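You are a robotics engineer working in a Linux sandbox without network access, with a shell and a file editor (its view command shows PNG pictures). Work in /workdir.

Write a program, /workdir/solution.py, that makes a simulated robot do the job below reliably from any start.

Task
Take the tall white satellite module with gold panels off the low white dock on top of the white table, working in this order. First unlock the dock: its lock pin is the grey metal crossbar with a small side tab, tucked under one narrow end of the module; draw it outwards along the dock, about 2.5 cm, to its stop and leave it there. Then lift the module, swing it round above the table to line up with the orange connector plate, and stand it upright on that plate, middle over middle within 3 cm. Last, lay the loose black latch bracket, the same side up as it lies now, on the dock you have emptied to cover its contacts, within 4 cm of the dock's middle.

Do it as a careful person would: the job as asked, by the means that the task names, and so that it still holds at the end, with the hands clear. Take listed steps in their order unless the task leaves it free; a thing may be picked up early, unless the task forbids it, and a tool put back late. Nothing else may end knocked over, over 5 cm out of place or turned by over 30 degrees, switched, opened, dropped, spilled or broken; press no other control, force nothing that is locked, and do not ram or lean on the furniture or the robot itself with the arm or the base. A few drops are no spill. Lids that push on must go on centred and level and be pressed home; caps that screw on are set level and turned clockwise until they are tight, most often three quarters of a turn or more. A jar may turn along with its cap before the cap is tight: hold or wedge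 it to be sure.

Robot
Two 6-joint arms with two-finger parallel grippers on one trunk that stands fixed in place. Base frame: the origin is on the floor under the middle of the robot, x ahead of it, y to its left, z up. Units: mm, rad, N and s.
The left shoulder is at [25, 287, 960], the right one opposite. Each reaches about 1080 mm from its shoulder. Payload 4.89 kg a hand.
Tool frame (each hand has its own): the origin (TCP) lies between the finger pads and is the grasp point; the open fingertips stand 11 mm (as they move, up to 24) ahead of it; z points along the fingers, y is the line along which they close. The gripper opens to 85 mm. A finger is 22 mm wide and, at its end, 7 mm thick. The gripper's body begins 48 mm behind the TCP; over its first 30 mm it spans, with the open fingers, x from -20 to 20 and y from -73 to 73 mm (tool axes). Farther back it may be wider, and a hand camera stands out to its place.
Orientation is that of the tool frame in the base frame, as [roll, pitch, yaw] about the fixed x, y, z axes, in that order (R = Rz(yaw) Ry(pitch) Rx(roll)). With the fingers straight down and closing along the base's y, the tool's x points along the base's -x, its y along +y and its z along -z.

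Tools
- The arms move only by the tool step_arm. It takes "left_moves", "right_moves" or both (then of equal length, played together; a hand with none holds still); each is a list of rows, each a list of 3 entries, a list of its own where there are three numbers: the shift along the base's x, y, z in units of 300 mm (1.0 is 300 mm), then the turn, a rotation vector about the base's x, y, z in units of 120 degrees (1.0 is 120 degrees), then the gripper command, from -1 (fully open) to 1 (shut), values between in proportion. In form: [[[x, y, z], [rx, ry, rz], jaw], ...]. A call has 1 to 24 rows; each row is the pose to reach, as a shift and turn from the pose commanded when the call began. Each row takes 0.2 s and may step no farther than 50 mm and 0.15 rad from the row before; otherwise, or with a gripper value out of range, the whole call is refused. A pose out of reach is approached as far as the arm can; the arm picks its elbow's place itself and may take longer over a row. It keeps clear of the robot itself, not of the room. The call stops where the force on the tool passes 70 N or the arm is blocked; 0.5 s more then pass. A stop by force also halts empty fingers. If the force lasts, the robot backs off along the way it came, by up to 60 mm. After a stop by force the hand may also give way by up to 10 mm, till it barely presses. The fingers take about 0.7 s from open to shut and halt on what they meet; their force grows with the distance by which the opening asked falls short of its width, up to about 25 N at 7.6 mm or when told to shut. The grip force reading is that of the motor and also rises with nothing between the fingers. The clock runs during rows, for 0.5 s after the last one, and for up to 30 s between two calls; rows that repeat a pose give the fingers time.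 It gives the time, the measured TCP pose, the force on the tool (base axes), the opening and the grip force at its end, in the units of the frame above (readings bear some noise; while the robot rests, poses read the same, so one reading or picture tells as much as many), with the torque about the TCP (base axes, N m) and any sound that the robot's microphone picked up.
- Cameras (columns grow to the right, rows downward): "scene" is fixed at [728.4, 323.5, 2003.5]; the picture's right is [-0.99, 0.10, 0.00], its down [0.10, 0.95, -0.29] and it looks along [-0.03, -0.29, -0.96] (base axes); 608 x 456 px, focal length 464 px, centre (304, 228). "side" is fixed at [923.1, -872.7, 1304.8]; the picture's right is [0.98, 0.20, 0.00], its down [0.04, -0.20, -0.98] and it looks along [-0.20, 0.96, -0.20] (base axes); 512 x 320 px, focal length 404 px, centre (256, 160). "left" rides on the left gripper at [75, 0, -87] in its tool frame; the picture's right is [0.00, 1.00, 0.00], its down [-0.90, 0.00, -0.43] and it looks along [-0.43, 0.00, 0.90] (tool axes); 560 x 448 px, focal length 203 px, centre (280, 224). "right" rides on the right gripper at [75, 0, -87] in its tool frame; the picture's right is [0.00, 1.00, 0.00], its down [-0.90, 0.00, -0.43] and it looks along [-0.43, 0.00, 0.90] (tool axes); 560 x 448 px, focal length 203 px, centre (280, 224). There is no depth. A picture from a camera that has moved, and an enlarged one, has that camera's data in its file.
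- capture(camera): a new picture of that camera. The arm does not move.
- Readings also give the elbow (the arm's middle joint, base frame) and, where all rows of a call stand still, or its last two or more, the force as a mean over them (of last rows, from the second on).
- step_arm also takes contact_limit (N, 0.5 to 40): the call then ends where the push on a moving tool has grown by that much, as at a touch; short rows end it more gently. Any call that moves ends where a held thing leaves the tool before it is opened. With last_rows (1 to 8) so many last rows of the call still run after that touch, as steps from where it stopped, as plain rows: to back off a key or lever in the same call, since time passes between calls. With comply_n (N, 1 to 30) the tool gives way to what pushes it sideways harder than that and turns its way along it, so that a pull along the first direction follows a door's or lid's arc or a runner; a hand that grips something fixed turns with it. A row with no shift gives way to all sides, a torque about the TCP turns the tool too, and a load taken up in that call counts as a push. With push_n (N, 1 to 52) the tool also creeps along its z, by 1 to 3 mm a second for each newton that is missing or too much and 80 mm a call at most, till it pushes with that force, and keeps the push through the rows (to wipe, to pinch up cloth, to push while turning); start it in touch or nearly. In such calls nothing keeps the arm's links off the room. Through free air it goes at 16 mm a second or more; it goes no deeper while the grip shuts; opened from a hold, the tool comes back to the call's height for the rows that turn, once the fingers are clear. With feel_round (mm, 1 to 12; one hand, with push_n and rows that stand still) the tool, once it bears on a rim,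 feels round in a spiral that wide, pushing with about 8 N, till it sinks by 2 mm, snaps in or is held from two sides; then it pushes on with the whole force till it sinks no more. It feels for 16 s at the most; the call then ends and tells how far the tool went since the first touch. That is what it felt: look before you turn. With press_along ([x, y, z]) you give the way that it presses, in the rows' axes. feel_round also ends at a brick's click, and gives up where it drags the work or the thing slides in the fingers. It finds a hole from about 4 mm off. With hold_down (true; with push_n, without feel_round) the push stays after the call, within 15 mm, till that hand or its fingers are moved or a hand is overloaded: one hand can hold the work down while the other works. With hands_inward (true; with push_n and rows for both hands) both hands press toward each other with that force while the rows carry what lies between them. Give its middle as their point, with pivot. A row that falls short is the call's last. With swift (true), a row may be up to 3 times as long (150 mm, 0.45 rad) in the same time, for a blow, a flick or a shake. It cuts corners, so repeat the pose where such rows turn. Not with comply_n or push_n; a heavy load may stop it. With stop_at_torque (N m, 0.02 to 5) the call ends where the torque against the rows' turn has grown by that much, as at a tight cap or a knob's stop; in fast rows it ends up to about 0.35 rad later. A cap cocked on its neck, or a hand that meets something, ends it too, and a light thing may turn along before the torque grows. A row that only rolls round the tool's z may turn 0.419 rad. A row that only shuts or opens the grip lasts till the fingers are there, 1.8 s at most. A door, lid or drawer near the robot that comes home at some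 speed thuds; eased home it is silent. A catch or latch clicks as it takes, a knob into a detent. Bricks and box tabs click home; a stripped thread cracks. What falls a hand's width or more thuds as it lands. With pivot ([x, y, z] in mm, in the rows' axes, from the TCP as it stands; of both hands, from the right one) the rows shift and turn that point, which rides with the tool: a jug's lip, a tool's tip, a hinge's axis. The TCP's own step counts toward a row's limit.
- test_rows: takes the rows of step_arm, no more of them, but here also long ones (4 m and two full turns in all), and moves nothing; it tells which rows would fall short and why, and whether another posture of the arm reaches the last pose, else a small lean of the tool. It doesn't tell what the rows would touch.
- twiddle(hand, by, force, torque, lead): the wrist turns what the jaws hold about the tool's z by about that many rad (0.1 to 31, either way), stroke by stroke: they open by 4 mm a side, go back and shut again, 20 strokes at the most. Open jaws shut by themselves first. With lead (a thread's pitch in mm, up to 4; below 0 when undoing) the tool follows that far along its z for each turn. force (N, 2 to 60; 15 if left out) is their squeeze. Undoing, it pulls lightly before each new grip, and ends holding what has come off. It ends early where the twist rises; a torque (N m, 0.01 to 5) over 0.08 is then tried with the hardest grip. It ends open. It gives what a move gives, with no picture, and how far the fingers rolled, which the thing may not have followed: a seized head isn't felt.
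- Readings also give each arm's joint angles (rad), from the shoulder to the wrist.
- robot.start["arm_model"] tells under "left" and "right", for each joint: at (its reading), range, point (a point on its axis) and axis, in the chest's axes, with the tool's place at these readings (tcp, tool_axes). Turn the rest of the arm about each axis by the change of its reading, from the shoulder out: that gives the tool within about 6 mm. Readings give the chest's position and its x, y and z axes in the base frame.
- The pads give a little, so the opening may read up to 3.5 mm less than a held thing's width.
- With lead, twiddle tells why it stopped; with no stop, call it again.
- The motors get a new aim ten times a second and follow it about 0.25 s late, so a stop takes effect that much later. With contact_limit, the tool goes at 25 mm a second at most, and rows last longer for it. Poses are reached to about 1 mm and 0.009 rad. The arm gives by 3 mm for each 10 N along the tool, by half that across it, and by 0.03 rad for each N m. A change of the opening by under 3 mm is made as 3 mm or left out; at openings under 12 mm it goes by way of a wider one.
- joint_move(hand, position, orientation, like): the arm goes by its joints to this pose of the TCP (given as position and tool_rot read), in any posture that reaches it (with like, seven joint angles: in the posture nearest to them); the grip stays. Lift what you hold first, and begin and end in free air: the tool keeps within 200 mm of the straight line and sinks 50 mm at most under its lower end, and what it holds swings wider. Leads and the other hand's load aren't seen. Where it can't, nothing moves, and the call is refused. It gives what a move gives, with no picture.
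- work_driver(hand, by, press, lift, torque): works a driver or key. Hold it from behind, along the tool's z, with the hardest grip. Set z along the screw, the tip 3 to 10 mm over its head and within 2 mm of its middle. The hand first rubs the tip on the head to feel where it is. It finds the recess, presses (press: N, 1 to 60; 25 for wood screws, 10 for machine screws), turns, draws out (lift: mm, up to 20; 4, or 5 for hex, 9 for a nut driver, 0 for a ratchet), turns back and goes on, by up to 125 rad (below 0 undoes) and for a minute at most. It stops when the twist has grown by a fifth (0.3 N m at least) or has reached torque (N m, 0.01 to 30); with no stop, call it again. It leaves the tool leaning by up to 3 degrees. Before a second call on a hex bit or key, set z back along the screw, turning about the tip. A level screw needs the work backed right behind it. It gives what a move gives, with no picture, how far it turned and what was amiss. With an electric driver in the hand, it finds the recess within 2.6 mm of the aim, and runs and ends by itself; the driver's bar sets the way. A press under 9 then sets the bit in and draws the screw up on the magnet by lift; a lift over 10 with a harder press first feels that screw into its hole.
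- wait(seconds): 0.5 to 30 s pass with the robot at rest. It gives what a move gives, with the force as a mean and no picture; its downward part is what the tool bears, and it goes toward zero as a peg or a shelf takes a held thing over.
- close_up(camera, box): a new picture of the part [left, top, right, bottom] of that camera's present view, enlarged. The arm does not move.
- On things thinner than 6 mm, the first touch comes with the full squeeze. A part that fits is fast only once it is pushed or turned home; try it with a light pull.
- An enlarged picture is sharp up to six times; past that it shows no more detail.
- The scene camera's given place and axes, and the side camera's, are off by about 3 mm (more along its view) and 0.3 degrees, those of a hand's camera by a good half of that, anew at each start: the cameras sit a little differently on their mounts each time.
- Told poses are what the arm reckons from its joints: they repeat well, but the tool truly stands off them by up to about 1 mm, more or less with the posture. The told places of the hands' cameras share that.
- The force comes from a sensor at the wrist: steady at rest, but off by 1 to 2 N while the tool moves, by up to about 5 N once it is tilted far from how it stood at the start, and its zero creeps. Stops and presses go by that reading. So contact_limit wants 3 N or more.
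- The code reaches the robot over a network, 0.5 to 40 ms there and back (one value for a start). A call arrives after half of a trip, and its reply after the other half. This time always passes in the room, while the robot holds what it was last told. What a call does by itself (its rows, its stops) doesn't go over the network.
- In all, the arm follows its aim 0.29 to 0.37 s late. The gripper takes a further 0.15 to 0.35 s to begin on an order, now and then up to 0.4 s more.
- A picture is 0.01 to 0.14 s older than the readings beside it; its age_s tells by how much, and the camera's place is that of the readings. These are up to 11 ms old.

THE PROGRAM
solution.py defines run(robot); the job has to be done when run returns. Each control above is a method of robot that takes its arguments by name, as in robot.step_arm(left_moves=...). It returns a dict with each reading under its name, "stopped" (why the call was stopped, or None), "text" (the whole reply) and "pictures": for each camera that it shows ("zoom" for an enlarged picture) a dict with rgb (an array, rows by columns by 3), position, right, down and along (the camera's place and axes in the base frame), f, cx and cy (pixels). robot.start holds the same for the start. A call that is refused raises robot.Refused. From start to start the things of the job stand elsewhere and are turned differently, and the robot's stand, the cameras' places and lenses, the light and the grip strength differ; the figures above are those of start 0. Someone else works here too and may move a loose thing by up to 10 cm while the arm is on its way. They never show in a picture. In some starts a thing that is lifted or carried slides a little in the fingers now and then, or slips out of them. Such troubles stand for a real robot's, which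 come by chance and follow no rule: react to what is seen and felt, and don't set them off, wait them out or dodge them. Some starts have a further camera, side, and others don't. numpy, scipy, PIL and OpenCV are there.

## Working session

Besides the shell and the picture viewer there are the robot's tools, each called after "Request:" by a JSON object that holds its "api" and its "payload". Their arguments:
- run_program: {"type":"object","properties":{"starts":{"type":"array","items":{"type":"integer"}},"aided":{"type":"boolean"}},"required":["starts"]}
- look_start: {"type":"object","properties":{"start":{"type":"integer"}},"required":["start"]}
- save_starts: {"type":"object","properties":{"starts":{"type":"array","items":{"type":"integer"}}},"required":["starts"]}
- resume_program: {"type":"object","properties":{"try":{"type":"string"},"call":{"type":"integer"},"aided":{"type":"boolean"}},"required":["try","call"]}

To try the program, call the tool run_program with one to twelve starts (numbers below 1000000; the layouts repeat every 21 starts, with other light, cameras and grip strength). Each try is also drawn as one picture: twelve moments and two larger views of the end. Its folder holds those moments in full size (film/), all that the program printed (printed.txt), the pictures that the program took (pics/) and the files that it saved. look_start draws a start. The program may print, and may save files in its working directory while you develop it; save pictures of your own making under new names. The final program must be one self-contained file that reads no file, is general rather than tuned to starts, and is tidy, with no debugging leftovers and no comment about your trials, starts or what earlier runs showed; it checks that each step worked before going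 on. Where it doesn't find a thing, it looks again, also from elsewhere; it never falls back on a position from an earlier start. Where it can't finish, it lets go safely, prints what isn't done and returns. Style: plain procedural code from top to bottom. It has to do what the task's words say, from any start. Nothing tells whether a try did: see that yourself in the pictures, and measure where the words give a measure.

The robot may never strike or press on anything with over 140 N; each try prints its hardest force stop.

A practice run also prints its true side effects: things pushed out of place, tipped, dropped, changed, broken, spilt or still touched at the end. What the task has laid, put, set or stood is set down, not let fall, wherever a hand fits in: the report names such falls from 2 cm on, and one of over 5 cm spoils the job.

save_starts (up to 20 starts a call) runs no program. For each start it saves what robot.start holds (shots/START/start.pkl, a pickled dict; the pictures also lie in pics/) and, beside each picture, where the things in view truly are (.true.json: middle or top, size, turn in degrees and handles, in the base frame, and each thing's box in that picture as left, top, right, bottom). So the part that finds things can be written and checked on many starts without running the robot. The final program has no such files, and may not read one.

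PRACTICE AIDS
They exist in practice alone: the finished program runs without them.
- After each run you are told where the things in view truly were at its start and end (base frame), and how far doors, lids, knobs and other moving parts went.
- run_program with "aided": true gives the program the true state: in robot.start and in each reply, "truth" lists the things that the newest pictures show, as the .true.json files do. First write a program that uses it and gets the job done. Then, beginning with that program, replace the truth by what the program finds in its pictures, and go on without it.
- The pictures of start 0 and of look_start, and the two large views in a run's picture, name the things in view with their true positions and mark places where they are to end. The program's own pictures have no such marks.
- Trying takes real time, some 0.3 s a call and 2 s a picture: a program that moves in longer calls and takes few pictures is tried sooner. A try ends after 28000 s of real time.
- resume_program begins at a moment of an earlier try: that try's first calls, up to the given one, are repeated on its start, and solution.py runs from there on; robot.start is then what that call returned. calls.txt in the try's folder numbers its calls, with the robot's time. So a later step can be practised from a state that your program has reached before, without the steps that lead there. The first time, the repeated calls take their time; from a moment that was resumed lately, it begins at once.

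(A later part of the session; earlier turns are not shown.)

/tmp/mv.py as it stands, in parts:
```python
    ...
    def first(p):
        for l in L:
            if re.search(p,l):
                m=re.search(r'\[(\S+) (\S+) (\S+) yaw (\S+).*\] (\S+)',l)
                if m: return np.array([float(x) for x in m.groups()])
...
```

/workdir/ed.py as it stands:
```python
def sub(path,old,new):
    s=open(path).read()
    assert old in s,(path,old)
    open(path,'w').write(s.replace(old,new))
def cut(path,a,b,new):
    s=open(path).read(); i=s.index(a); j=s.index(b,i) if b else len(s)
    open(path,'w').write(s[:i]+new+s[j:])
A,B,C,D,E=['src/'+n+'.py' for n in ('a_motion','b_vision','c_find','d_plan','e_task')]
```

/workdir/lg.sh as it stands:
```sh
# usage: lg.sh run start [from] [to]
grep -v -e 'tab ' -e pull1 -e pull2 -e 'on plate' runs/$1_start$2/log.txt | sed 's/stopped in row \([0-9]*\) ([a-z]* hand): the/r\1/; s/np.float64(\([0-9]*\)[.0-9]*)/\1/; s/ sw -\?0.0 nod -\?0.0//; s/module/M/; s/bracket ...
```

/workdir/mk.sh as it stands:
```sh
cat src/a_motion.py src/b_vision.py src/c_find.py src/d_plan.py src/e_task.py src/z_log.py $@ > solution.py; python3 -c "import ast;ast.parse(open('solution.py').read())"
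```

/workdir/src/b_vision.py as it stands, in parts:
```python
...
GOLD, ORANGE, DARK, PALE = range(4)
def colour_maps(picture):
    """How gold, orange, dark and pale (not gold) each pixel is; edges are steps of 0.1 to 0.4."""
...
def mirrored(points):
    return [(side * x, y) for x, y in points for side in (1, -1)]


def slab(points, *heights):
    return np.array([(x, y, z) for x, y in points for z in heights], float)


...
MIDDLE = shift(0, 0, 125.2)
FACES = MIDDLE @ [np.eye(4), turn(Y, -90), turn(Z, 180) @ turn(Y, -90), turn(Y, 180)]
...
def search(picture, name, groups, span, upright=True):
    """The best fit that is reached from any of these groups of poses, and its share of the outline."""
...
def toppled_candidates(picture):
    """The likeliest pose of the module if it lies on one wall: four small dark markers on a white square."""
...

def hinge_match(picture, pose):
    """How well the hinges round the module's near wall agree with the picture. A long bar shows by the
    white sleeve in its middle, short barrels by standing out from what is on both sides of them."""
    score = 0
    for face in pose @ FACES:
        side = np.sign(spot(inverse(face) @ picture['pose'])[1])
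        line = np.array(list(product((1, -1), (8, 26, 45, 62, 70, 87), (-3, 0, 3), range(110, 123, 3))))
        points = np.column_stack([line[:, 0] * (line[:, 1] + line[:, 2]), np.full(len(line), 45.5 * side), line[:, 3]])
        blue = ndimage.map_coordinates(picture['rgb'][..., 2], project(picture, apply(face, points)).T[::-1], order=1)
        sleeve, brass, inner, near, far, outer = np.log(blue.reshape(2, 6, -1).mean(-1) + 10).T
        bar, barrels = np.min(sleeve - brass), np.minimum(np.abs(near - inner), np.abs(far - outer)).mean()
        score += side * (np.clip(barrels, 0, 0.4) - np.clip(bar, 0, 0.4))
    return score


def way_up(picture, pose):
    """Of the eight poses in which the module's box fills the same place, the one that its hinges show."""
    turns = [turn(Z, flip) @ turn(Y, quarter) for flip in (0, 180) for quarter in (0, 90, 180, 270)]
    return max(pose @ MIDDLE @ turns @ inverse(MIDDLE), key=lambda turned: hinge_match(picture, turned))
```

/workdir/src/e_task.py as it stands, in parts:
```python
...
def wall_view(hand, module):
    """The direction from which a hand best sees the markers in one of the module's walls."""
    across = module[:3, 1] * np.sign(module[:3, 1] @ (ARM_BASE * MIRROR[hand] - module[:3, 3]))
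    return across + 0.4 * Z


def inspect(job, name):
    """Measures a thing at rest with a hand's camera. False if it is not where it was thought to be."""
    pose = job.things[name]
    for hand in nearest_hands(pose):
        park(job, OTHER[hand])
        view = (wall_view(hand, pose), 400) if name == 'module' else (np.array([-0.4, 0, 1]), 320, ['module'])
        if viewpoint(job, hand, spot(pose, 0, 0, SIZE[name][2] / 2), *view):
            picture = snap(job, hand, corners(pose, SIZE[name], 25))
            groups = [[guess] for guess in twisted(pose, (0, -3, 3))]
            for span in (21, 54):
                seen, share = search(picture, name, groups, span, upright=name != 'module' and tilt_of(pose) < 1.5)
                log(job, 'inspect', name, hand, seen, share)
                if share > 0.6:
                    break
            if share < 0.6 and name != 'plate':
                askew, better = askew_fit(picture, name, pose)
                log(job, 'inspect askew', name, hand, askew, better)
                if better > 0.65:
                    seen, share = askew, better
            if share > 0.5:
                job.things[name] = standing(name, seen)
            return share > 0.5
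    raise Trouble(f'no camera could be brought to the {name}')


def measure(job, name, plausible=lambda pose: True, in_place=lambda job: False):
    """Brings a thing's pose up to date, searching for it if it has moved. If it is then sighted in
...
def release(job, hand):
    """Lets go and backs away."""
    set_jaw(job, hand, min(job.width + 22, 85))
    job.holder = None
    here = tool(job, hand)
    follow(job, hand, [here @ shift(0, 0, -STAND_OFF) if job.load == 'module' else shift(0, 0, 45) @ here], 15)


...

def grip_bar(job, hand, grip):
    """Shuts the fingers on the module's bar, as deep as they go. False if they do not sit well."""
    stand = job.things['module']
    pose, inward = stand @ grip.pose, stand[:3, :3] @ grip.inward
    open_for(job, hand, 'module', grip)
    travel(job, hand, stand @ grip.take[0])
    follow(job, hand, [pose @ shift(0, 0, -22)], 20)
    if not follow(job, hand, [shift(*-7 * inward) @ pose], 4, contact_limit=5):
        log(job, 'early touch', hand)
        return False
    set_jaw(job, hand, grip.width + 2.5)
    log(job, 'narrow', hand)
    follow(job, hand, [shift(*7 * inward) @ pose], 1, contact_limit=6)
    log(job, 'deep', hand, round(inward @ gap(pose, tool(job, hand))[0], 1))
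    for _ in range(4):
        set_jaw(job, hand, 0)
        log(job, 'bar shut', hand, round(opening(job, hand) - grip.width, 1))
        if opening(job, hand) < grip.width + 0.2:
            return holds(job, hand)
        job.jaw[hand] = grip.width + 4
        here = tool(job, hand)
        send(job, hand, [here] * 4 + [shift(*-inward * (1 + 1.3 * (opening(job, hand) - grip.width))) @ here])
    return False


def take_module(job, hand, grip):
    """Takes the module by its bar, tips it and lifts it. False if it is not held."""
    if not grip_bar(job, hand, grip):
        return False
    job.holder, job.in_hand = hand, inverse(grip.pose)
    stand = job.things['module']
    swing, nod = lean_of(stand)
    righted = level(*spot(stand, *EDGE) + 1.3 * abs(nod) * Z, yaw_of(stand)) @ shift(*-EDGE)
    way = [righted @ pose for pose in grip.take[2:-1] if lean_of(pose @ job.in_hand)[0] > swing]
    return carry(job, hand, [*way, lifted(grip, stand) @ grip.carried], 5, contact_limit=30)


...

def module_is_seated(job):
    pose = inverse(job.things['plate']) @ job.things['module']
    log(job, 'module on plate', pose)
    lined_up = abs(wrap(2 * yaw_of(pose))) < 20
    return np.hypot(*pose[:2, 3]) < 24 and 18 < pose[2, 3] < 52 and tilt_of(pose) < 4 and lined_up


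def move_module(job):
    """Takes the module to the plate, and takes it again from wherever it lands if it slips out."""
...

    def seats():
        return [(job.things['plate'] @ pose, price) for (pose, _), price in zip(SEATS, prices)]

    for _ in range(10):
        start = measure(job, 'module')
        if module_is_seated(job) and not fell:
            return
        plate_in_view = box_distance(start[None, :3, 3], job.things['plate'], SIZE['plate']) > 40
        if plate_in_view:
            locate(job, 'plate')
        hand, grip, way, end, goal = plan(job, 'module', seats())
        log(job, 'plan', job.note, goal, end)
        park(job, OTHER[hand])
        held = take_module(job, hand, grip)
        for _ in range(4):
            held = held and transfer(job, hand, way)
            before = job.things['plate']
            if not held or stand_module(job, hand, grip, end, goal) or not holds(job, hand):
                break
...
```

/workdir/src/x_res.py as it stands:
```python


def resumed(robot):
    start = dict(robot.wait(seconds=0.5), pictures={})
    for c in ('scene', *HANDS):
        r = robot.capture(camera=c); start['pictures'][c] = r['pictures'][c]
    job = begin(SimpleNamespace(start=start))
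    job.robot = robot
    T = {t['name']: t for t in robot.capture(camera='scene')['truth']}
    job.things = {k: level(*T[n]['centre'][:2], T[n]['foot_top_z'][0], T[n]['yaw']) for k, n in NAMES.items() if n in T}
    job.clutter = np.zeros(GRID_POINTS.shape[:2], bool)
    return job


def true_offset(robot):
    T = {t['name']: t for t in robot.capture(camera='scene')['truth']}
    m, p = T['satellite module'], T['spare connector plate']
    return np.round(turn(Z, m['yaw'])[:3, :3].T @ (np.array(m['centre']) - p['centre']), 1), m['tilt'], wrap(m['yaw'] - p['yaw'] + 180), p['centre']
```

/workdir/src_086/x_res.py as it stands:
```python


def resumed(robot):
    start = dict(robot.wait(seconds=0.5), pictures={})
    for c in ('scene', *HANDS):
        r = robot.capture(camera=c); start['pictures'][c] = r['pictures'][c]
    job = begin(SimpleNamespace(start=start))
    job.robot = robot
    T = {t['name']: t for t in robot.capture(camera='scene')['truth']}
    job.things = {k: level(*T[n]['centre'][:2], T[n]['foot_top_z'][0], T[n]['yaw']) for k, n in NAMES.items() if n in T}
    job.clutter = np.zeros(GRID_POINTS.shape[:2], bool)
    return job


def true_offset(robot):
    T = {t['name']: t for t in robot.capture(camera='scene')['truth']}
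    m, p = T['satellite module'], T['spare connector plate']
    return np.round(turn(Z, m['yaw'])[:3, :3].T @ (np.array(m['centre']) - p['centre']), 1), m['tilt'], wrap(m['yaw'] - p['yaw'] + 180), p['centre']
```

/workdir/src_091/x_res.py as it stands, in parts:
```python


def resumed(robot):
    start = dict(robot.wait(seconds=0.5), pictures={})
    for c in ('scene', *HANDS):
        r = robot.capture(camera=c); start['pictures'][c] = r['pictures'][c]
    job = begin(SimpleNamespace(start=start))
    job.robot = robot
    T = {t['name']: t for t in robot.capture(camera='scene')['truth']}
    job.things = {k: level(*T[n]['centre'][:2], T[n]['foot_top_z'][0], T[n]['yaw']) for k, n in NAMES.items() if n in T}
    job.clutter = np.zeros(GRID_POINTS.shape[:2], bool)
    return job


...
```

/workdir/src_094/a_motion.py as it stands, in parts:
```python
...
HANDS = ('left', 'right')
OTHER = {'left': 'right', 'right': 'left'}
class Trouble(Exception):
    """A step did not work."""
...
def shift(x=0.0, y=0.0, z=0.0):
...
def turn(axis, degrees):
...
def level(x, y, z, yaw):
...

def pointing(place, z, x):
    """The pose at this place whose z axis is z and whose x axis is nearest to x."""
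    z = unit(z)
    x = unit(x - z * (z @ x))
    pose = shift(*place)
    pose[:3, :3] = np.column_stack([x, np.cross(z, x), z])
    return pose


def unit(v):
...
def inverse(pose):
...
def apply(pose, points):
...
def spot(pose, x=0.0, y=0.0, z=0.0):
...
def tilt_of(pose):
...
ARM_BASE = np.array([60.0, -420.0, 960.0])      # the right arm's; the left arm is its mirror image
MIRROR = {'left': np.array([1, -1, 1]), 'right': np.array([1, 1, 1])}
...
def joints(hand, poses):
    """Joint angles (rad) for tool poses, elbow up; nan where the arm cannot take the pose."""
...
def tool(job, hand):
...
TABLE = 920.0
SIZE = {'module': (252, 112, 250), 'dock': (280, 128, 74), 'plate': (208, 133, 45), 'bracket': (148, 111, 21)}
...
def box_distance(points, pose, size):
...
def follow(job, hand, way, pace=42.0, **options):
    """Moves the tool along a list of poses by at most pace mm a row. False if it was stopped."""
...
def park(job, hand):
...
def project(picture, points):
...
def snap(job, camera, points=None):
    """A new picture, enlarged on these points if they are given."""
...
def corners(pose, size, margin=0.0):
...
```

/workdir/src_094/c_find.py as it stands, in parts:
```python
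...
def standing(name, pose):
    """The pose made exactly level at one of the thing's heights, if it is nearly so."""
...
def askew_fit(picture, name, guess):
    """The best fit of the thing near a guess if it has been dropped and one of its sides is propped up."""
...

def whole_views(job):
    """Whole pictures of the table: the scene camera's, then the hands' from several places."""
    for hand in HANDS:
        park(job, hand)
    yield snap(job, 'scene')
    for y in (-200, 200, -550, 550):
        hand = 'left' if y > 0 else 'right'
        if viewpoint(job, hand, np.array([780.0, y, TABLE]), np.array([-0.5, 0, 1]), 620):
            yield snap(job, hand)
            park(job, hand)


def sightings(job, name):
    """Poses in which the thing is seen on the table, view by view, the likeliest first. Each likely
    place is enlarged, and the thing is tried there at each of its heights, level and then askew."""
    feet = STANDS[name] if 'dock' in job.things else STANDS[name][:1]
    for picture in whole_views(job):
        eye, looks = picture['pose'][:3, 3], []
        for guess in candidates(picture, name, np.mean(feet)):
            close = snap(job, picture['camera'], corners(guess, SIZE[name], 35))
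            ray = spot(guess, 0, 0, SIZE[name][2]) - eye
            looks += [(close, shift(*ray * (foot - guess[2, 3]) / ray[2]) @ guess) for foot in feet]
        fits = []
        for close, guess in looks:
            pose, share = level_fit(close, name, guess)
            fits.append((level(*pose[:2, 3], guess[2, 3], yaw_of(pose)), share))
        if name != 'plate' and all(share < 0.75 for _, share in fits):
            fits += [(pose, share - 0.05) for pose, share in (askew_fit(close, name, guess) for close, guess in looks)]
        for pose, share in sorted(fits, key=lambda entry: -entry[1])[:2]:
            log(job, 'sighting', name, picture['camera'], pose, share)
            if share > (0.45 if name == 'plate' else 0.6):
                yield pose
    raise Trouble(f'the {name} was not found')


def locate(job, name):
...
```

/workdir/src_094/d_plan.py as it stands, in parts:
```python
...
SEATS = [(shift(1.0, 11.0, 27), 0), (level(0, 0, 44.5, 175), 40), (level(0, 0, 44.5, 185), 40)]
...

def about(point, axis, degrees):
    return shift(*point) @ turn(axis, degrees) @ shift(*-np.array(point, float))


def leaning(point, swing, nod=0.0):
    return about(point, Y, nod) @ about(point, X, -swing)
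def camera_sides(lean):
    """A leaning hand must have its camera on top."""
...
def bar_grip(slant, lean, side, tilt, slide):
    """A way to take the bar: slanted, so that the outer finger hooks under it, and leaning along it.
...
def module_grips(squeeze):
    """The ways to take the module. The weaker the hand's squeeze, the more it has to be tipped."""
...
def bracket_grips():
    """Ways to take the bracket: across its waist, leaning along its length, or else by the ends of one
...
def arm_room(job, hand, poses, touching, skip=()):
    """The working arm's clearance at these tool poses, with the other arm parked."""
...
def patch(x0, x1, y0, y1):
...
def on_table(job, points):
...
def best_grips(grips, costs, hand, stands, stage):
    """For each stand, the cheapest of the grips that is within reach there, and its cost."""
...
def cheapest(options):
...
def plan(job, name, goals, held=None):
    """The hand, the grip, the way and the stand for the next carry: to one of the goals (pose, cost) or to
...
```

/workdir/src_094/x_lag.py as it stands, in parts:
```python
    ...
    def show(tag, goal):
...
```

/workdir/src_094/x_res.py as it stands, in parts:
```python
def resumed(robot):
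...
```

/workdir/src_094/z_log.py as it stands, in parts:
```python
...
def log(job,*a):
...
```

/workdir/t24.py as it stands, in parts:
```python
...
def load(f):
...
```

View /workdir/v/a.png

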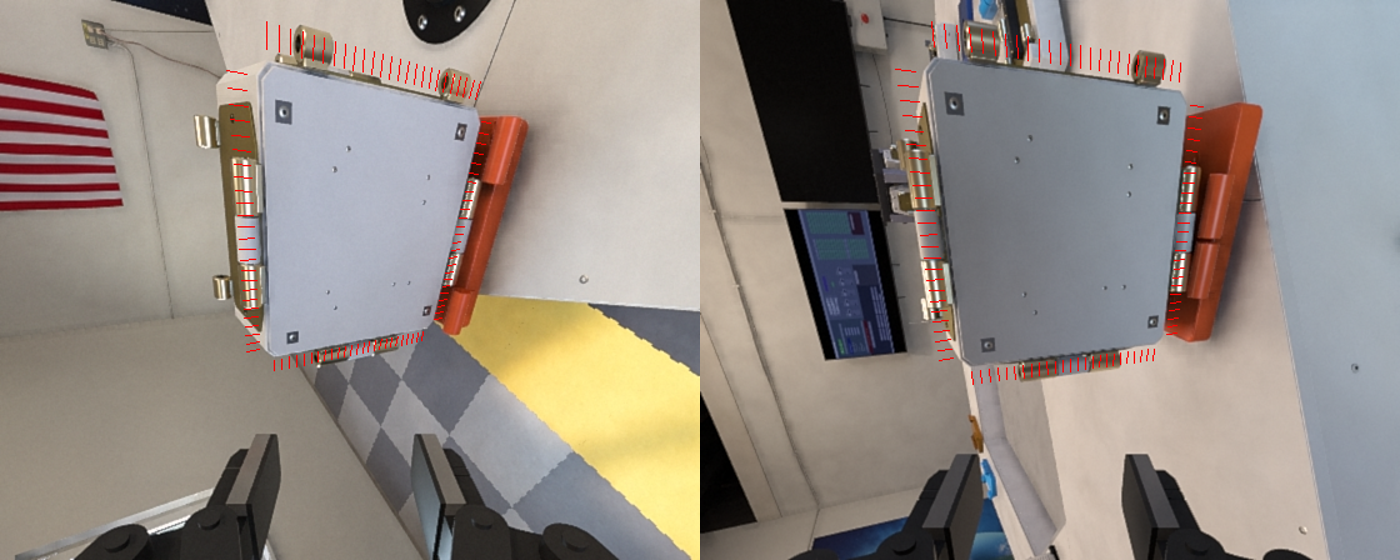

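```bash
cd /workdir; cat > t30.py <<'E'
from t27 import *
R=pickle.load(open('/tmp/R.pkl','rb'))
XS=np.arange(-95,96,2); ZS=np.arange(104,128,1.5)
data=[]
for r in R:
    p=load(r[1]); rgb=np.log(p['rgb'].astype(np.float32)+20); row=[]
    for face in r[4]@FACES:
        side = np.sign(spot(inverse(face) @ p['pose'])[1])
        q=project(p,apply(face,[(x,45.5*side,z) for x in XS for z in ZS])).astype(np.float32).reshape(len(XS),len(ZS),2)
        row.append((side,cv2.remap(rgb,q[...,0],q[...,1],cv2.INTER_LINEAR,borderMode=cv2.BORDER_REPLICATE)))
    data.append(row)
pickle.dump(data,open('/tmp/D.pkl','wb'))
E
python3 t30.py; cat > t31.py <<'E'
import pickle,numpy as np
from scipy.optimize import minimize
data=pickle.load(open('/tmp/D.pkl','rb')); R=pickle.load(open('/tmp/R.pkl','rb'))
XS=np.arange(-95,96,2); ZS=np.arange(104,128,1.5)
S=np.array([[s for s,_ in r] for r in data]); I=np.array([[a for _,a in r] for r in data])
def band(a,b,z0=109,z1=123): 
    zz=(ZS>=z0)&(ZS<=z1); return np.stack([I[:,:,(s*XS>=a)&(s*XS<=b)][:,:,:,zz].mean(2) for s in (1,-1)],2)  # n,4,2,z,3
def std(a,b,**k): return np.log(np.abs(np.diff(band(a,b,**k),axis=3)).mean((3,4))+0.01).mean(2)
def D(a,b,c,d,**k): return np.log(np.abs(band(a,b,**k)-band(c,d,**k)).mean((3,4))+0.03)
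def Dt(a,b,c,d,**k):
    v=band(a,b,**k)-band(c,d,**k); return np.log(v.std(3).mean(3)+0.02)
def yel(a,b): v=band(a,b); return (v[...,0]-v[...,2]).mean(3)
F=dict(s0=std(0,12),s1=std(22,48),s2=std(59,73),s3=std(85,95),D17=D(3,13,21,31).mean(2),D17m=D(3,13,21,31).min(2),D78=D(63,73,83,93).mean(2),T17=Dt(3,13,21,31).mean(2),T78=Dt(63,73,83,93).mean(2),y=np.clip(yel(22,48)-yel(0,12),-.2,.2).mean(2))
def margin(ev):  # ev>0: long
    lab=-S; sc=(ev*lab).sum(1); pats=[np.where(np.arange(4)==k,s,-s) for k in range(4) for s in (1,-1)]
    alt=np.array([np.where((lab==p).all(1),-1e9,(ev*p).sum(1)) for p in pats]).max(0); return sc-alt
def tryf(names):
    A=np.stack([F[n] for n in names]+[np.ones_like(S)],-1)
    w=minimize(lambda w:np.logaddexp(0,S*(A@w)).mean()+1e-4*w@w,np.zeros(A.shape[-1])).x
    ev=A@w; m=margin(ev); print(names,w.round(1),'face err',((ev*S)>0).mean(0).round(2),'bad',(m<0).sum(),np.percentile(m,[0,1,5,50]).round(1)); return m
for n in (['s1','s2'],['s0','s1','s2'],['D17'],['D17m'],['T17'],['D17','D78'],['T17','T78'],['T17','s2'],['s1','s2','y'],['s1','s2','D17'],['s1','s2','T17'],['D17m','s2'],list(F)): m=tryf(n)
E
python3 t31.py
```

```text
['s1', 's2'] [ 5.5 -5.3  4.6] face err [0.01 0.   0.02 0.01] bad 1 [-1.1  1.8 11.8 22.4]
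['s0', 's1', 's2'] [-2.3  7.3 -5.1  3.3] face err [0.01 0.   0.01 0.02] bad 0 [ 1.3  4.1 12.4 25.9]
['D17'] [3.4 6. ] face err [0.02 0.03 0.23 0.01] bad 31 [-6.7 -6.1 -2.   8. ]
['D17m'] [3.3 6.6] face err [0.02 0.02 0.18 0.  ] bad 26 [-7.4 -4.4 -1.9 10.2]
['T17'] [ 4.2 10.2] face err [0.01 0.   0.11 0.01] bad 20 [-7.4 -4.6 -0.9 10.5]
['D17', 'D78'] [ 3.5 -2.7  3. ] face err [0.01 0.01 0.18 0.02] bad 19 [-8.7 -5.6 -1.7  8.4]
['T17', 'T78'] [ 4.4 -2.3  6.4] face err [0.01 0.   0.1  0.01] bad 12 [-4.8 -3.   0.5 10.5]
['T17', 's2'] [ 4.4 -3.4  2.7] face err [0.01 0.   0.09 0.01] bad 12 [-5.1 -2.3  1.3 12.2]
['s1', 's2', 'y'] [ 5.1 -4.9  6.9  3.7] face err [0.   0.   0.01 0.  ] bad 0 [ 1.   5.1 12.1 23.7]
['s1', 's2', 'D17'] [ 4.9 -5.8  2.3  4.3] face err [0.   0.   0.02 0.  ] bad 1 [-0.8  7.7 11.5 24.5]
['s1', 's2', 'T17'] [ 5.7 -5.3 -0.2  4.5] face err [0.01 0.   0.02 0.01] bad 1 [-1.4  1.5 11.3 22.5]
['D17m', 's2'] [ 3.8 -3.7 -1.1] face err [0.02 0.   0.13 0.02] bad 12 [-6.4 -4.   1.2 14.1]
['s0', 's1', 's2', 's3', 'D17', 'D17m', 'D78', 'T17', 'T78', 'y'] [-3.3  5.3 -3.6  1.6  0.3  1.3 -2.3  0.9 -1.2  3.2  2.4] face err [0. 0. 0. 0.] bad 0 [ 7.6 11.3 13.8 27.1]
```

```bash
cd /workdir; cat > /tmp/e.py <<'E'
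import sys; sys.path.insert(0,'/workdir')
from ed import *
cut(B,'def hinge_match','def way_up','''def hinge_match(picture, pose):
    """How well the hinges round the module's near wall agree with the picture. Their brass is streaked with
    light: on both sides of the white sleeve where there is a long bar, farther out where there are short barrels."""
    score = 0
    for face, (begin, end, weight) in product(pose @ FACES, [(1, 12, -0.3), (23, 48, 1), (59, 74, -0.7)]):
        side = np.sign(spot(inverse(face) @ picture['pose'])[1])
        points = slab(mirrored(product(range(begin, end, 2), [45.5 * side])), *np.linspace(110, 122, 9))
        pixels = project(picture, apply(face, points)).T[::-1]
        shades = ndimage.map_coordinates(colour_maps(picture)[DARK], pixels, order=1, mode='nearest')
        streaks = np.abs(np.diff(shades.reshape(-1, 2, 9).mean(0))).mean(1)
        score -= side * (weight * np.log(streaks + 0.002).mean() + 0.15)
    return score


''')
E
python3 /tmp/e.py; sh mk.sh; OMP_NUM_THREADS=1 python3 t27.py | head -8
```

```text
301 [-22.  42. 154. 209. 278. 351. 430.]
-22 runs/086_start460/pics/085_zoom [ 227.  -20. -249.  -39.  249.   20. -227.   39.] [0.14 0.92 0.36]
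-4 runs/092_start502/pics/064_zoom [ 204.  -51. -208.  -27.  208.   51. -204.   27.] [0.16 0.92 0.37]
-3 runs/086_start459/pics/070_zoom [ 192.  -59. -195.  -74.  195.   59. -192.   74.] [0.16 0.91 0.37]
42 runs/086_start459/pics/066_zoom [ 218.   17. -176. -142.  176.  -17. -218.  142.] [0.17 0.85 0.51]
79 runs/092_start482/pics/102_zoom [ 407.  133.    4.  328.   -4. -133. -407. -328.] [ 0.31 -0.88  0.36]
97 runs/093_start512/pics/098_zoom [ 460.  362.  -85.  119.   85. -362. -460. -119.] [ 0.   -0.93  0.37]
110 runs/086_start463/pics/103_zoom [ 428.  318. -258.   51.  258. -318. -428.  -51.] [ 0.   -0.93  0.37]
```

```bash
cd /workdir; cat > /tmp/e.py <<'E'
import sys; sys.path.insert(0,'/workdir')
from ed import *
cut(B,'def way_up',None,'''def way_up(picture, pose):
    """Of the eight poses in which the module's box fills the same place, the one that its hinges show."""
    turns = [turn(Z, flip) @ turn(Y, quarter) for flip in (0, 180) for quarter in (0, 90, 180, 270)]
    poses = pose @ MIDDLE @ turns @ inverse(MIDDLE)
    scores = [hinge_match(picture, turned) for turned in poses]
    return poses[np.argmax(scores)] if max(scores) > scores[0] + 0.8 else pose
''')
sub(D,'''def about(point, axis, degrees):
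    return shift(*point) @ turn(axis, degrees) @ shift(*-np.array(point, float))


''','')
sub(A,'''def pointing(place''','''def about(point, axis, degrees):
    return shift(*point) @ turn(axis, degrees) @ shift(*-np.array(point, float))


def pointing(place''')
sub(C,'''def whole_views(job):''','''def toppled_fit(picture, guess):
    """The best fit of the module near a guess if it lies on one wall, flat or propped up."""
    guess = way_up(picture, guess)
    wall = spot(guess @ MIDDLE) + 50 * Z
    tilts = [about(wall, turn(Z, way)[:3, 0], tilt) for tilt, way in [(0, 0), *product((12, 24), range(0, 360, 45))]]
    return search(picture, 'module', [[tilt @ guess] for tilt in tilts], 12, upright=False)


def whole_views(job):''')
sub(C,'''    place is enlarged, and the thing is tried there at each of its heights, level and then askew."""''',
'''    place is enlarged, and the thing is tried there at each of its heights, level and then askew or toppled."""''')
sub(C,'''        for pose, share in sorted(fits''','''            for guess in toppled_candidates(picture) * (name == 'module'):
                fits.append(toppled_fit(snap(job, picture['camera'], corners(guess, SIZE[name], 35)), guess))
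        fits = [(pose, share) for pose, share in fits if corners(pose, SIZE[name])[:, 2].mean() > TABLE - 25]
        for pose, share in sorted(fits''')
sub(E,'''    across = module[:3, 1] * np.sign(module[:3, 1] @ (ARM_BASE * MIRROR[hand] - module[:3, 3]))
    return across + 0.4 * Z
''','''    across = module[:3, 1] * np.sign(module[:3, 1] @ (ARM_BASE * MIRROR[hand] + 1500 * Z - module[:3, 3]))
    return across + 0.4 * Z + 0.6 * module[:3, 2] * [1, 1, 0]
''')
sub(E,'''            if share > 0.5:
                job.things[name] = standing(name, seen)
''','''            turned = way_up(picture, seen) if name == 'module' and share > 0.3 else seen
            if turned is not seen:
                seen, share = search(picture, name, [[turned]], 12, upright=False)
                log(job, 'inspect turned', name, hand, seen, share)
            if share > 0.5:
                job.things[name] = standing(name, seen)
''')
s=open(D).read()+'''

def rolling(start, drag):
    """The fallen module's poses as it is rolled upright on the table, its foot being dragged at first."""
    foot = np.vstack([slab(mirrored([(78, 55), (78, -55)]), 0), slab(mirrored([(103, 50), (103, -50)]), 22),
                      slab(mirrored([(125, 55), (125, -55)]), 47)])
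    axis, step, poses = unit(np.cross(start[:3, 2], Z)), tilt_of(start) / 12, [start]
    for k in range(12):
        points = apply(poses[-1], foot)
        pivot = points[apply(turn(axis, step / 2), points)[:, 2].argmin()]
        move = np.cross(Z, axis) * drag / 6 * (k < 6) + Z * (TABLE - pivot[2]) / 3
        poses.append(shift(*move) @ about(pivot, axis, step) @ poses[-1])
    return np.array(poses)


def plan_roll(job):
    """How to roll the fallen module upright: the hand, its grip, the frame in which that is a grip on the top's bar,
    and the module's poses. The grip may be on any hinge of the top, or on the bar that is uppermost now."""
    start, options = job.things['module'], []
    hinges = [np.eye(4), level(66, 0, 0, 180), level(-66, 0, 0, 180)]
    hinges += [face @ inverse(MIDDLE) for face in FACES if tilt_of(start @ face) < 30]
    grips = [bar_grip(slant, lean, side, 0, 0)
             for slant, lean in product(range(20, 41, 5), range(-60, 61, 10)) for side in camera_sides(lean)]
    carrying = job.grips['module']
    for drag in range(0, 241, 20):
        poses = rolling(start, drag)
        if not on_table(job, apply(poses[-1], patch(-60, 60, -50, 50))).all():
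            continue
        ground = apply(poses[-1], patch(-110, 110, -60, 60))
        crowded = sum(np.mean(box_distance(ground, pose, SIZE[name]) < 5) * SIZE[name][2]
                      for name, pose in job.things.items() if name != 'module')
        onward = min(best_grips(carrying, np.array([grip.cost for grip in carrying]), hand, poses[-1:], 'take')[1][0]
                     for hand in HANDS)
        for hand, hinge, grip in product(HANDS, hinges, grips):
            way = np.array([start @ hinge @ grip.take[0], *poses @ hinge @ grip.pose, poses[-1] @ hinge @ grip.take[0]])
            if way[1, 2, 3] > TABLE + 60 and np.abs(np.diff(joints(hand, way), axis=0)).max() < 0.6:
                cost = grip.cost + abs(hinge[0, 3]) / 5 + drag / 5 + 50 * crowded + min(onward, 300)
                options.append((cost, way, hand, grip, hinge, poses))
    for cost, way, hand, *rest in cheapest(options):
        if arm_room(job, hand, way, ['module'], ['module']).min() > 0:
            job.note = (cost, hand, rest[0].label, rest[1][:3, 3].round())
            return hand, *rest
    raise Trouble('no arm can roll the fallen module upright')
'''
open(D,'w').write(s)
sub(E,'''def grip_bar(job, hand, grip):
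    """Shuts the fingers on the module's bar, as deep as they go. False if they do not sit well."""
    stand = job.things['module']
''','''def grip_bar(job, hand, grip, stand):
    """Shuts the fingers on the module's bar, as deep as they go. False if they do not sit well."""
''')
sub(E,'''    if not grip_bar(job, hand, grip):
        return False
    job.holder, job.in_hand = hand, inverse(grip.pose)
    stand = job.things['module']
''','''    stand = job.things['module']
    if not grip_bar(job, hand, grip, stand):
        return False
    job.holder, job.in_hand = hand, inverse(grip.pose)
''')
sub(E,'''def module_is_seated(job):''','''def right_module(job):
    """Rolls the module back onto its foot after a fall, and looks where it stands then."""
    hand, grip, hinge, poses = plan_roll(job)
    log(job, 'roll plan', job.note, poses[-1])
    park(job, OTHER[hand])
    if grip_bar(job, hand, grip, poses[0] @ hinge):
        follow(job, hand, poses @ hinge @ grip.pose, 8, contact_limit=30)
        log(job, 'righted', hand)
        job.things['module'] = tool(job, hand) @ inverse(hinge @ grip.pose)
    release(job, hand)
    locate(job, 'module')


def module_is_seated(job):''')
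sub(E,'''        plate_in_view = box_distance(start[None, :3, 3], job.things['plate'], SIZE['plate']) > 40
        if plate_in_view:
            locate(job, 'plate')
''','''        plate_in_view = box_distance(spot(start @ MIDDLE)[None] * [1, 1, 0] + TABLE * Z, job.things['plate'], SIZE['plate']) > 40
        if plate_in_view:
            locate(job, 'plate')
        if tilt_of(start) > 50:
            right_module(job)
            continue
''')
E
python3 /tmp/e.py; cat > src/x_right.py <<'E'


def run(robot):
    job = resumed(robot)
    job.things['module'] = level(2500, 0, TABLE, 0)
    job.grips = {'module': module_grips(25), 'bracket': bracket_grips()}
    _release = release
    try:
        locate(job, 'module')
        for k in range(4):
            start = measure(job, 'module')
            if tilt_of(start) < 50: break
            right_module(job)
        hand, grip, way, end, goal = plan(job, 'module', [(job.things['plate'] @ p, c) for p, c in SEATS])
        log(job, 'plan', job.note, goal, end)
    except Trouble as e:
        log(job, 'STOPPED', e)
E
sh mk.sh src/x_res.py src/x_right.py
```

```text
(no output)
```

Request:
{"api": "resume_program", "payload": {"try": "094_start527", "call": 41, "aided": true}}

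```text
start 527: the program ran to its end; ended at 178 s after 33 calls; force stops 0; side effects: module was dropped, not set down; picture: runs/096_start527/film.png
truly, at the start (base frame, mm): corner dock lock pin middle [859.0, -246.0, 985.0], slid to 26.0 (shut 0.0, open 26.0); satellite module middle [892.0, -189.0, 1100.0], turned -107.0 degrees; spare connector plate middle [779.0, 361.0, 942.0], turned -50.0 degrees; small latch bracket middle [634.0, -242.0, 930.0], turned -178.0 degrees; corner dock middle [892.0, -189.0, 956.0], turned -107.0 degrees
truly, at the end (base frame, mm): corner dock lock pin middle [852.0, -271.0, 985.0], slid to -0.0 (shut 0.0, open 26.0); satellite module middle [748.0, -113.0, 1045.0], turned -101.0 degrees; spare connector plate middle [779.0, 361.0, 942.0], turned -50.0 degrees; small latch bracket middle [649.0, -349.0, 930.0], turned -138.0 degrees; corner dock middle [892.0, -189.0, 956.0], turned -107.0 degrees
truly, parts that move: corner dock lock pin slides from 0 (shut) to 26 (open) mm: 26 at the start, -0 to 26 on the way, -0 at the end; corner dock contact block slides from 0 (shut) to 3 (open) mm: -0 at the start, -0 to -0 on the way, -0 at the end
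```

```bash
cd /workdir; sh lg.sh 096 527
```

```text
87s sighting M scene [765.0 -112.2 976.8 yaw -105.0 sw -89.7 nod 0.1] 1.00
123s inspect M R [766.7 -113.3 974.8 yaw -104.8 sw -90.2 nod 0.1] 1.00
123s roll plan (41, 'right', (25, 40, 0, 0), array([66.,  0.,  0.])) [762.2 -112.1 920.0 yaw -104.9]
139s narrow R | F[0, 3, 0] op 28.1 N 0.1 
142s deep R 3.30 | F[0, 3, 2] op 28.4 N 0.9 r15 forc
144s bar shut R -0.40 | F[-1, 2, 8] op 24.8 N 33.6 
163s righted R | F[-3, -1, 14] op 23.8 N 33.5 
167s    !! R 8.20  [-0.17  0.86  0.24  0.73  0.84  1.68] | F[-1, 1, 0] op 47.2 N 0.0 
167s    why every row is in reach
172s sighting M scene [744.7 -113.1 920.0 yaw -100.6] 0.85
178s inspect M R [747.5 -112.9 918.4 yaw -100.4 sw 0.3 nod -0.1] 0.98
178s plan (35, [('l', (30, 20, 0, 9))]) 0 [788.1 367.3 947.0 yaw -50.0]
```

View /workdir/runs/096_start527/film.png

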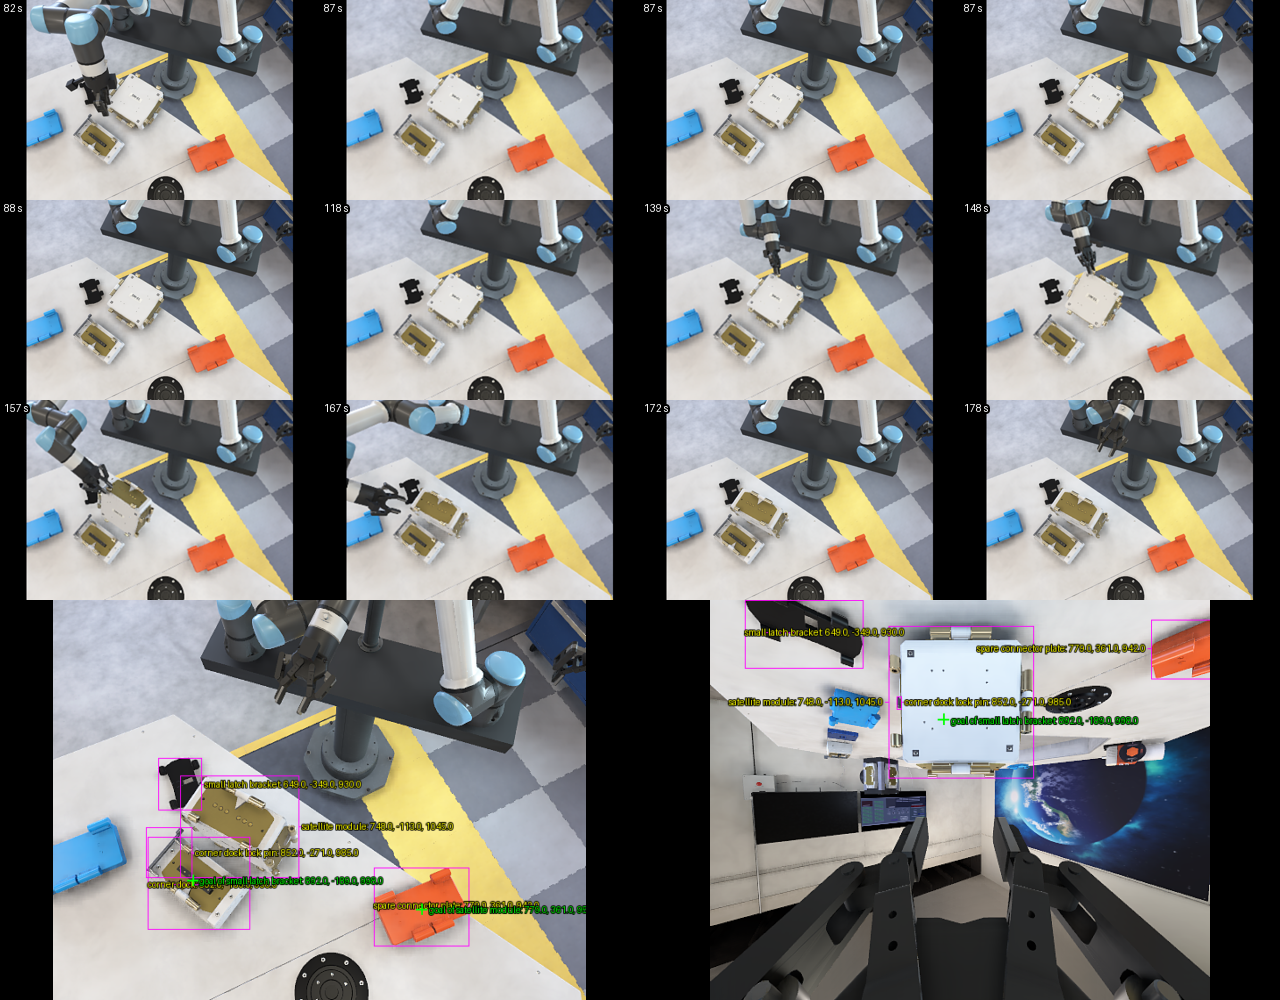

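```bash
cd /workdir; cat > /tmp/e.py <<'E'
import sys; sys.path.insert(0,'/workdir')
from ed import *
cut(C,"        if name != 'plate' and all(share < 0.75","        fits = [(pose, share) for",'''        if name == 'module' and 'dock' in job.things and all(share < 0.75 for _, share in fits):
            for guess in toppled_candidates(picture):
                fits.append(toppled_fit(snap(job, picture['camera'], corners(guess, SIZE[name], 35)), guess))
        if name != 'plate' and all(share < 0.75 for _, share in fits):
            fits += [(pose, share - 0.05) for pose, share in (askew_fit(close, name, guess) for close, guess in looks)]
''')
sub(C,"level and then askew or toppled.","level and then toppled or askew.")
E
python3 /tmp/e.py; cat > src/x_right.py <<'E'


def run(robot):
    job = resumed(robot)
    job.things['module'] = level(2500, 0, TABLE, 0)
    job.things.setdefault('bracket', level(2500, 500, TABLE, 0))
    job.grips = {'module': module_grips(25), 'bracket': bracket_grips()}
    first = SimpleNamespace(robot=SimpleNamespace(capture=lambda camera: dict(pictures=dict(scene=robot.capture(camera='scene')['pictures']['scene']))), lenses=job.lenses)
    try:
        locate(job, 'module')
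        move_module(job)
    except Trouble as e:
        log(job, 'STOPPED', e)
    for hand in HANDS: park(job, hand)
E
sh mk.sh src/x_res.py src/x_right.py; for r in 092_start477 091_start500 091_start502 088_start493 093_start508; do echo $r $(grep capture runs/$r/calls.txt | awk '$1>30{printf "%s(%s) ",$1,$2}' | cut -c1-100); done
```

```text
092_start477 44(92.5) 52(108.7) 59(123.5)
091_start500 41(90.2) 48(105.0) 55(117.4) 61(153.1)
091_start502 44(95.2) 49(129.4) 55(167.4) 64(210.2) 69(244.5) 75(282.6) 88(333.7) 92(359.3)
088_start493 32(44.2) 46(95.8) 51(130.2) 56(168.5) 62(192.3) 67(227.0) 72(265.2) 82(295.8) 86(322.5)
093_start508 43(85.3) 54(108.6) 64(131.6) 77(174.2) 84(215.0) 91(254.3) 95(272.4) 104(301.8) 108(327.2)
```

Request:
{"api": "resume_program", "payload": {"try": "092_start477", "call": 43, "aided": true}}

```text
start 477: the program ran to its end; ended at 638 s after 181 calls; force stops 0; side effects: none; picture: runs/097_start477/film.png
truly, at the start (base frame, mm): corner dock lock pin middle [1001.0, -246.0, 985.0], slid to 26.0 (shut 0.0, open 26.0); satellite module middle [1034.0, -189.0, 1100.0], turned -107.0 degrees; spare connector plate middle [942.0, 350.0, 942.0], turned 40.0 degrees; small latch bracket middle [813.0, -115.0, 930.0], turned 178.0 degrees; corner dock middle [1034.0, -189.0, 956.0], turned -107.0 degrees
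truly, at the end (base frame, mm): corner dock lock pin middle [993.0, -271.0, 985.0], slid to -0.0 (shut 0.0, open 26.0); satellite module middle [929.0, 373.0, 1072.0], turned 32.0 degrees; spare connector plate middle [934.0, 365.0, 942.0], turned 32.0 degrees; small latch bracket middle [813.0, -115.0, 930.0], turned 178.0 degrees; corner dock middle [1034.0, -189.0, 956.0], turned -107.0 degrees
truly, parts that move: corner dock lock pin slides from 0 (shut) to 26 (open) mm: 26 at the start, -0 to 26 on the way, -0 at the end; corner dock contact block slides from 0 (shut) to 3 (open) mm: -0 at the start, -0 to -0 on the way, -0 at the end
```

Request:
{"api": "resume_program", "payload": {"try": "091_start500", "call": 40, "aided": true}}

```text
start 500: the program ran to its end; ended at 129 s after 23 calls; force stops 0; side effects: module tipped; module was dropped, not set down; picture: runs/098_start500/film.png
truly, at the start (base frame, mm): corner dock lock pin middle [859.0, -388.0, 985.0], slid to 26.0 (shut 0.0, open 26.0); satellite module middle [892.0, -330.0, 1100.0], turned -107.0 degrees; spare connector plate middle [779.0, 210.0, 942.0], turned -43.0 degrees; small latch bracket middle [748.0, -228.0, 930.0], turned 84.0 degrees; corner dock middle [892.0, -330.0, 956.0], turned -107.0 degrees
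truly, at the end (base frame, mm): corner dock lock pin middle [852.0, -413.0, 985.0], slid to -0.0 (shut 0.0, open 26.0); satellite module middle [889.0, -20.0, 1045.0], turned -173.0 degrees; spare connector plate middle [768.0, 229.0, 942.0], turned -46.0 degrees; small latch bracket middle [748.0, -228.0, 930.0], turned 84.0 degrees; corner dock middle [892.0, -330.0, 956.0], turned -107.0 degrees
truly, parts that move: corner dock lock pin slides from 0 (shut) to 26 (open) mm: 26 at the start, -0 to 26 on the way, -0 at the end; corner dock contact block slides from 0 (shut) to 3 (open) mm: -0 at the start, -0 to -0 on the way, -0 at the end
```

Request:
{"api": "resume_program", "payload": {"try": "091_start502", "call": 43, "aided": true}}

```text
start 502: the program ran to its end; ended at 253 s after 66 calls; force stops 0; side effects: none; picture: runs/099_start502/film.png
truly, at the start (base frame, mm): corner dock lock pin middle [859.0, 37.0, 985.0], slid to 26.0 (shut 0.0, open 26.0); satellite module middle [892.0, 94.0, 1100.0], turned -107.0 degrees; spare connector plate middle [756.0, 552.0, 942.0], turned -157.0 degrees; small latch bracket middle [783.0, 227.0, 930.0], turned 93.0 degrees; corner dock middle [892.0, 94.0, 956.0], turned -107.0 degrees
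truly, at the end (base frame, mm): corner dock lock pin middle [852.0, 12.0, 985.0], slid to -0.0 (shut 0.0, open 26.0); satellite module middle [757.0, 539.0, 1072.0], turned -153.0 degrees; spare connector plate middle [754.0, 551.0, 942.0], turned -154.0 degrees; small latch bracket middle [783.0, 227.0, 930.0], turned 93.0 degrees; corner dock middle [892.0, 94.0, 956.0], turned -107.0 degrees
truly, parts that move: corner dock lock pin slides from 0 (shut) to 26 (open) mm: 26 at the start, -0 to 26 on the way, -0 at the end; corner dock contact block slides from 0 (shut) to 3 (open) mm: -0 at the start, -0 to -0 on the way, -0 at the end
```

Request:
{"api": "resume_program", "payload": {"try": "088_start493", "call": 45, "aided": true}}

```text
start 493: the program ran to its end; ended at 259 s after 73 calls; force stops 0; side effects: none; picture: runs/100_start493/film.png
truly, at the start (base frame, mm): corner dock lock pin middle [930.0, -105.0, 985.0], slid to 26.0 (shut 0.0, open 26.0); satellite module middle [963.0, -47.0, 1100.0], turned -107.0 degrees; spare connector plate middle [855.0, 360.0, 942.0], turned -119.0 degrees; small latch bracket middle [800.0, 28.0, 930.0], turned -154.0 degrees; corner dock middle [963.0, -47.0, 956.0], turned -107.0 degrees
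truly, at the end (base frame, mm): corner dock lock pin middle [923.0, -127.0, 985.0], slid to 3.0 (shut 0.0, open 26.0); satellite module middle [865.0, 355.0, 1072.0], turned -119.0 degrees; spare connector plate middle [855.0, 360.0, 942.0], turned -119.0 degrees; small latch bracket middle [819.0, 32.0, 930.0], turned 167.0 degrees; corner dock middle [963.0, -47.0, 956.0], turned -107.0 degrees
truly, parts that move: corner dock lock pin slides from 0 (shut) to 26 (open) mm: 26 at the start, -0 to 26 on the way, 3 at the end; corner dock contact block slides from 0 (shut) to 3 (open) mm: -0 at the start, -0 to -0 on the way, -0 at the end
```

Request:
{"api": "resume_program", "payload": {"try": "093_start508", "call": 42, "aided": true}}

```text
start 508: the program ran to its end; ended at 136 s after 28 calls; force stops 0; side effects: module tipped; module was dropped, not set down; picture: runs/101_start508/film.png
truly, at the start (base frame, mm): corner dock lock pin middle [860.0, -246.0, 985.0], slid to 26.0 (shut 0.0, open 26.0); satellite module middle [892.0, -189.0, 1100.0], turned -107.0 degrees; spare connector plate middle [764.0, 268.0, 942.0], turned -32.0 degrees; small latch bracket middle [747.0, -30.0, 930.0], turned -180.0 degrees; corner dock middle [892.0, -189.0, 956.0], turned -107.0 degrees
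truly, at the end (base frame, mm): corner dock lock pin middle [852.0, -271.0, 985.0], slid to 0.2 (shut 0.0, open 26.0); satellite module middle [723.0, 4.0, 1049.0], turned 144.0 degrees; spare connector plate middle [764.0, 268.0, 942.0], turned -32.0 degrees; small latch bracket middle [773.0, 6.0, 930.0], turned 144.0 degrees; corner dock middle [892.0, -189.0, 956.0], turned -107.0 degrees
truly, parts that move: corner dock lock pin slides from 0 (shut) to 26 (open) mm: 26 at the start, -0 to 26 on the way, 0.2 at the end
```

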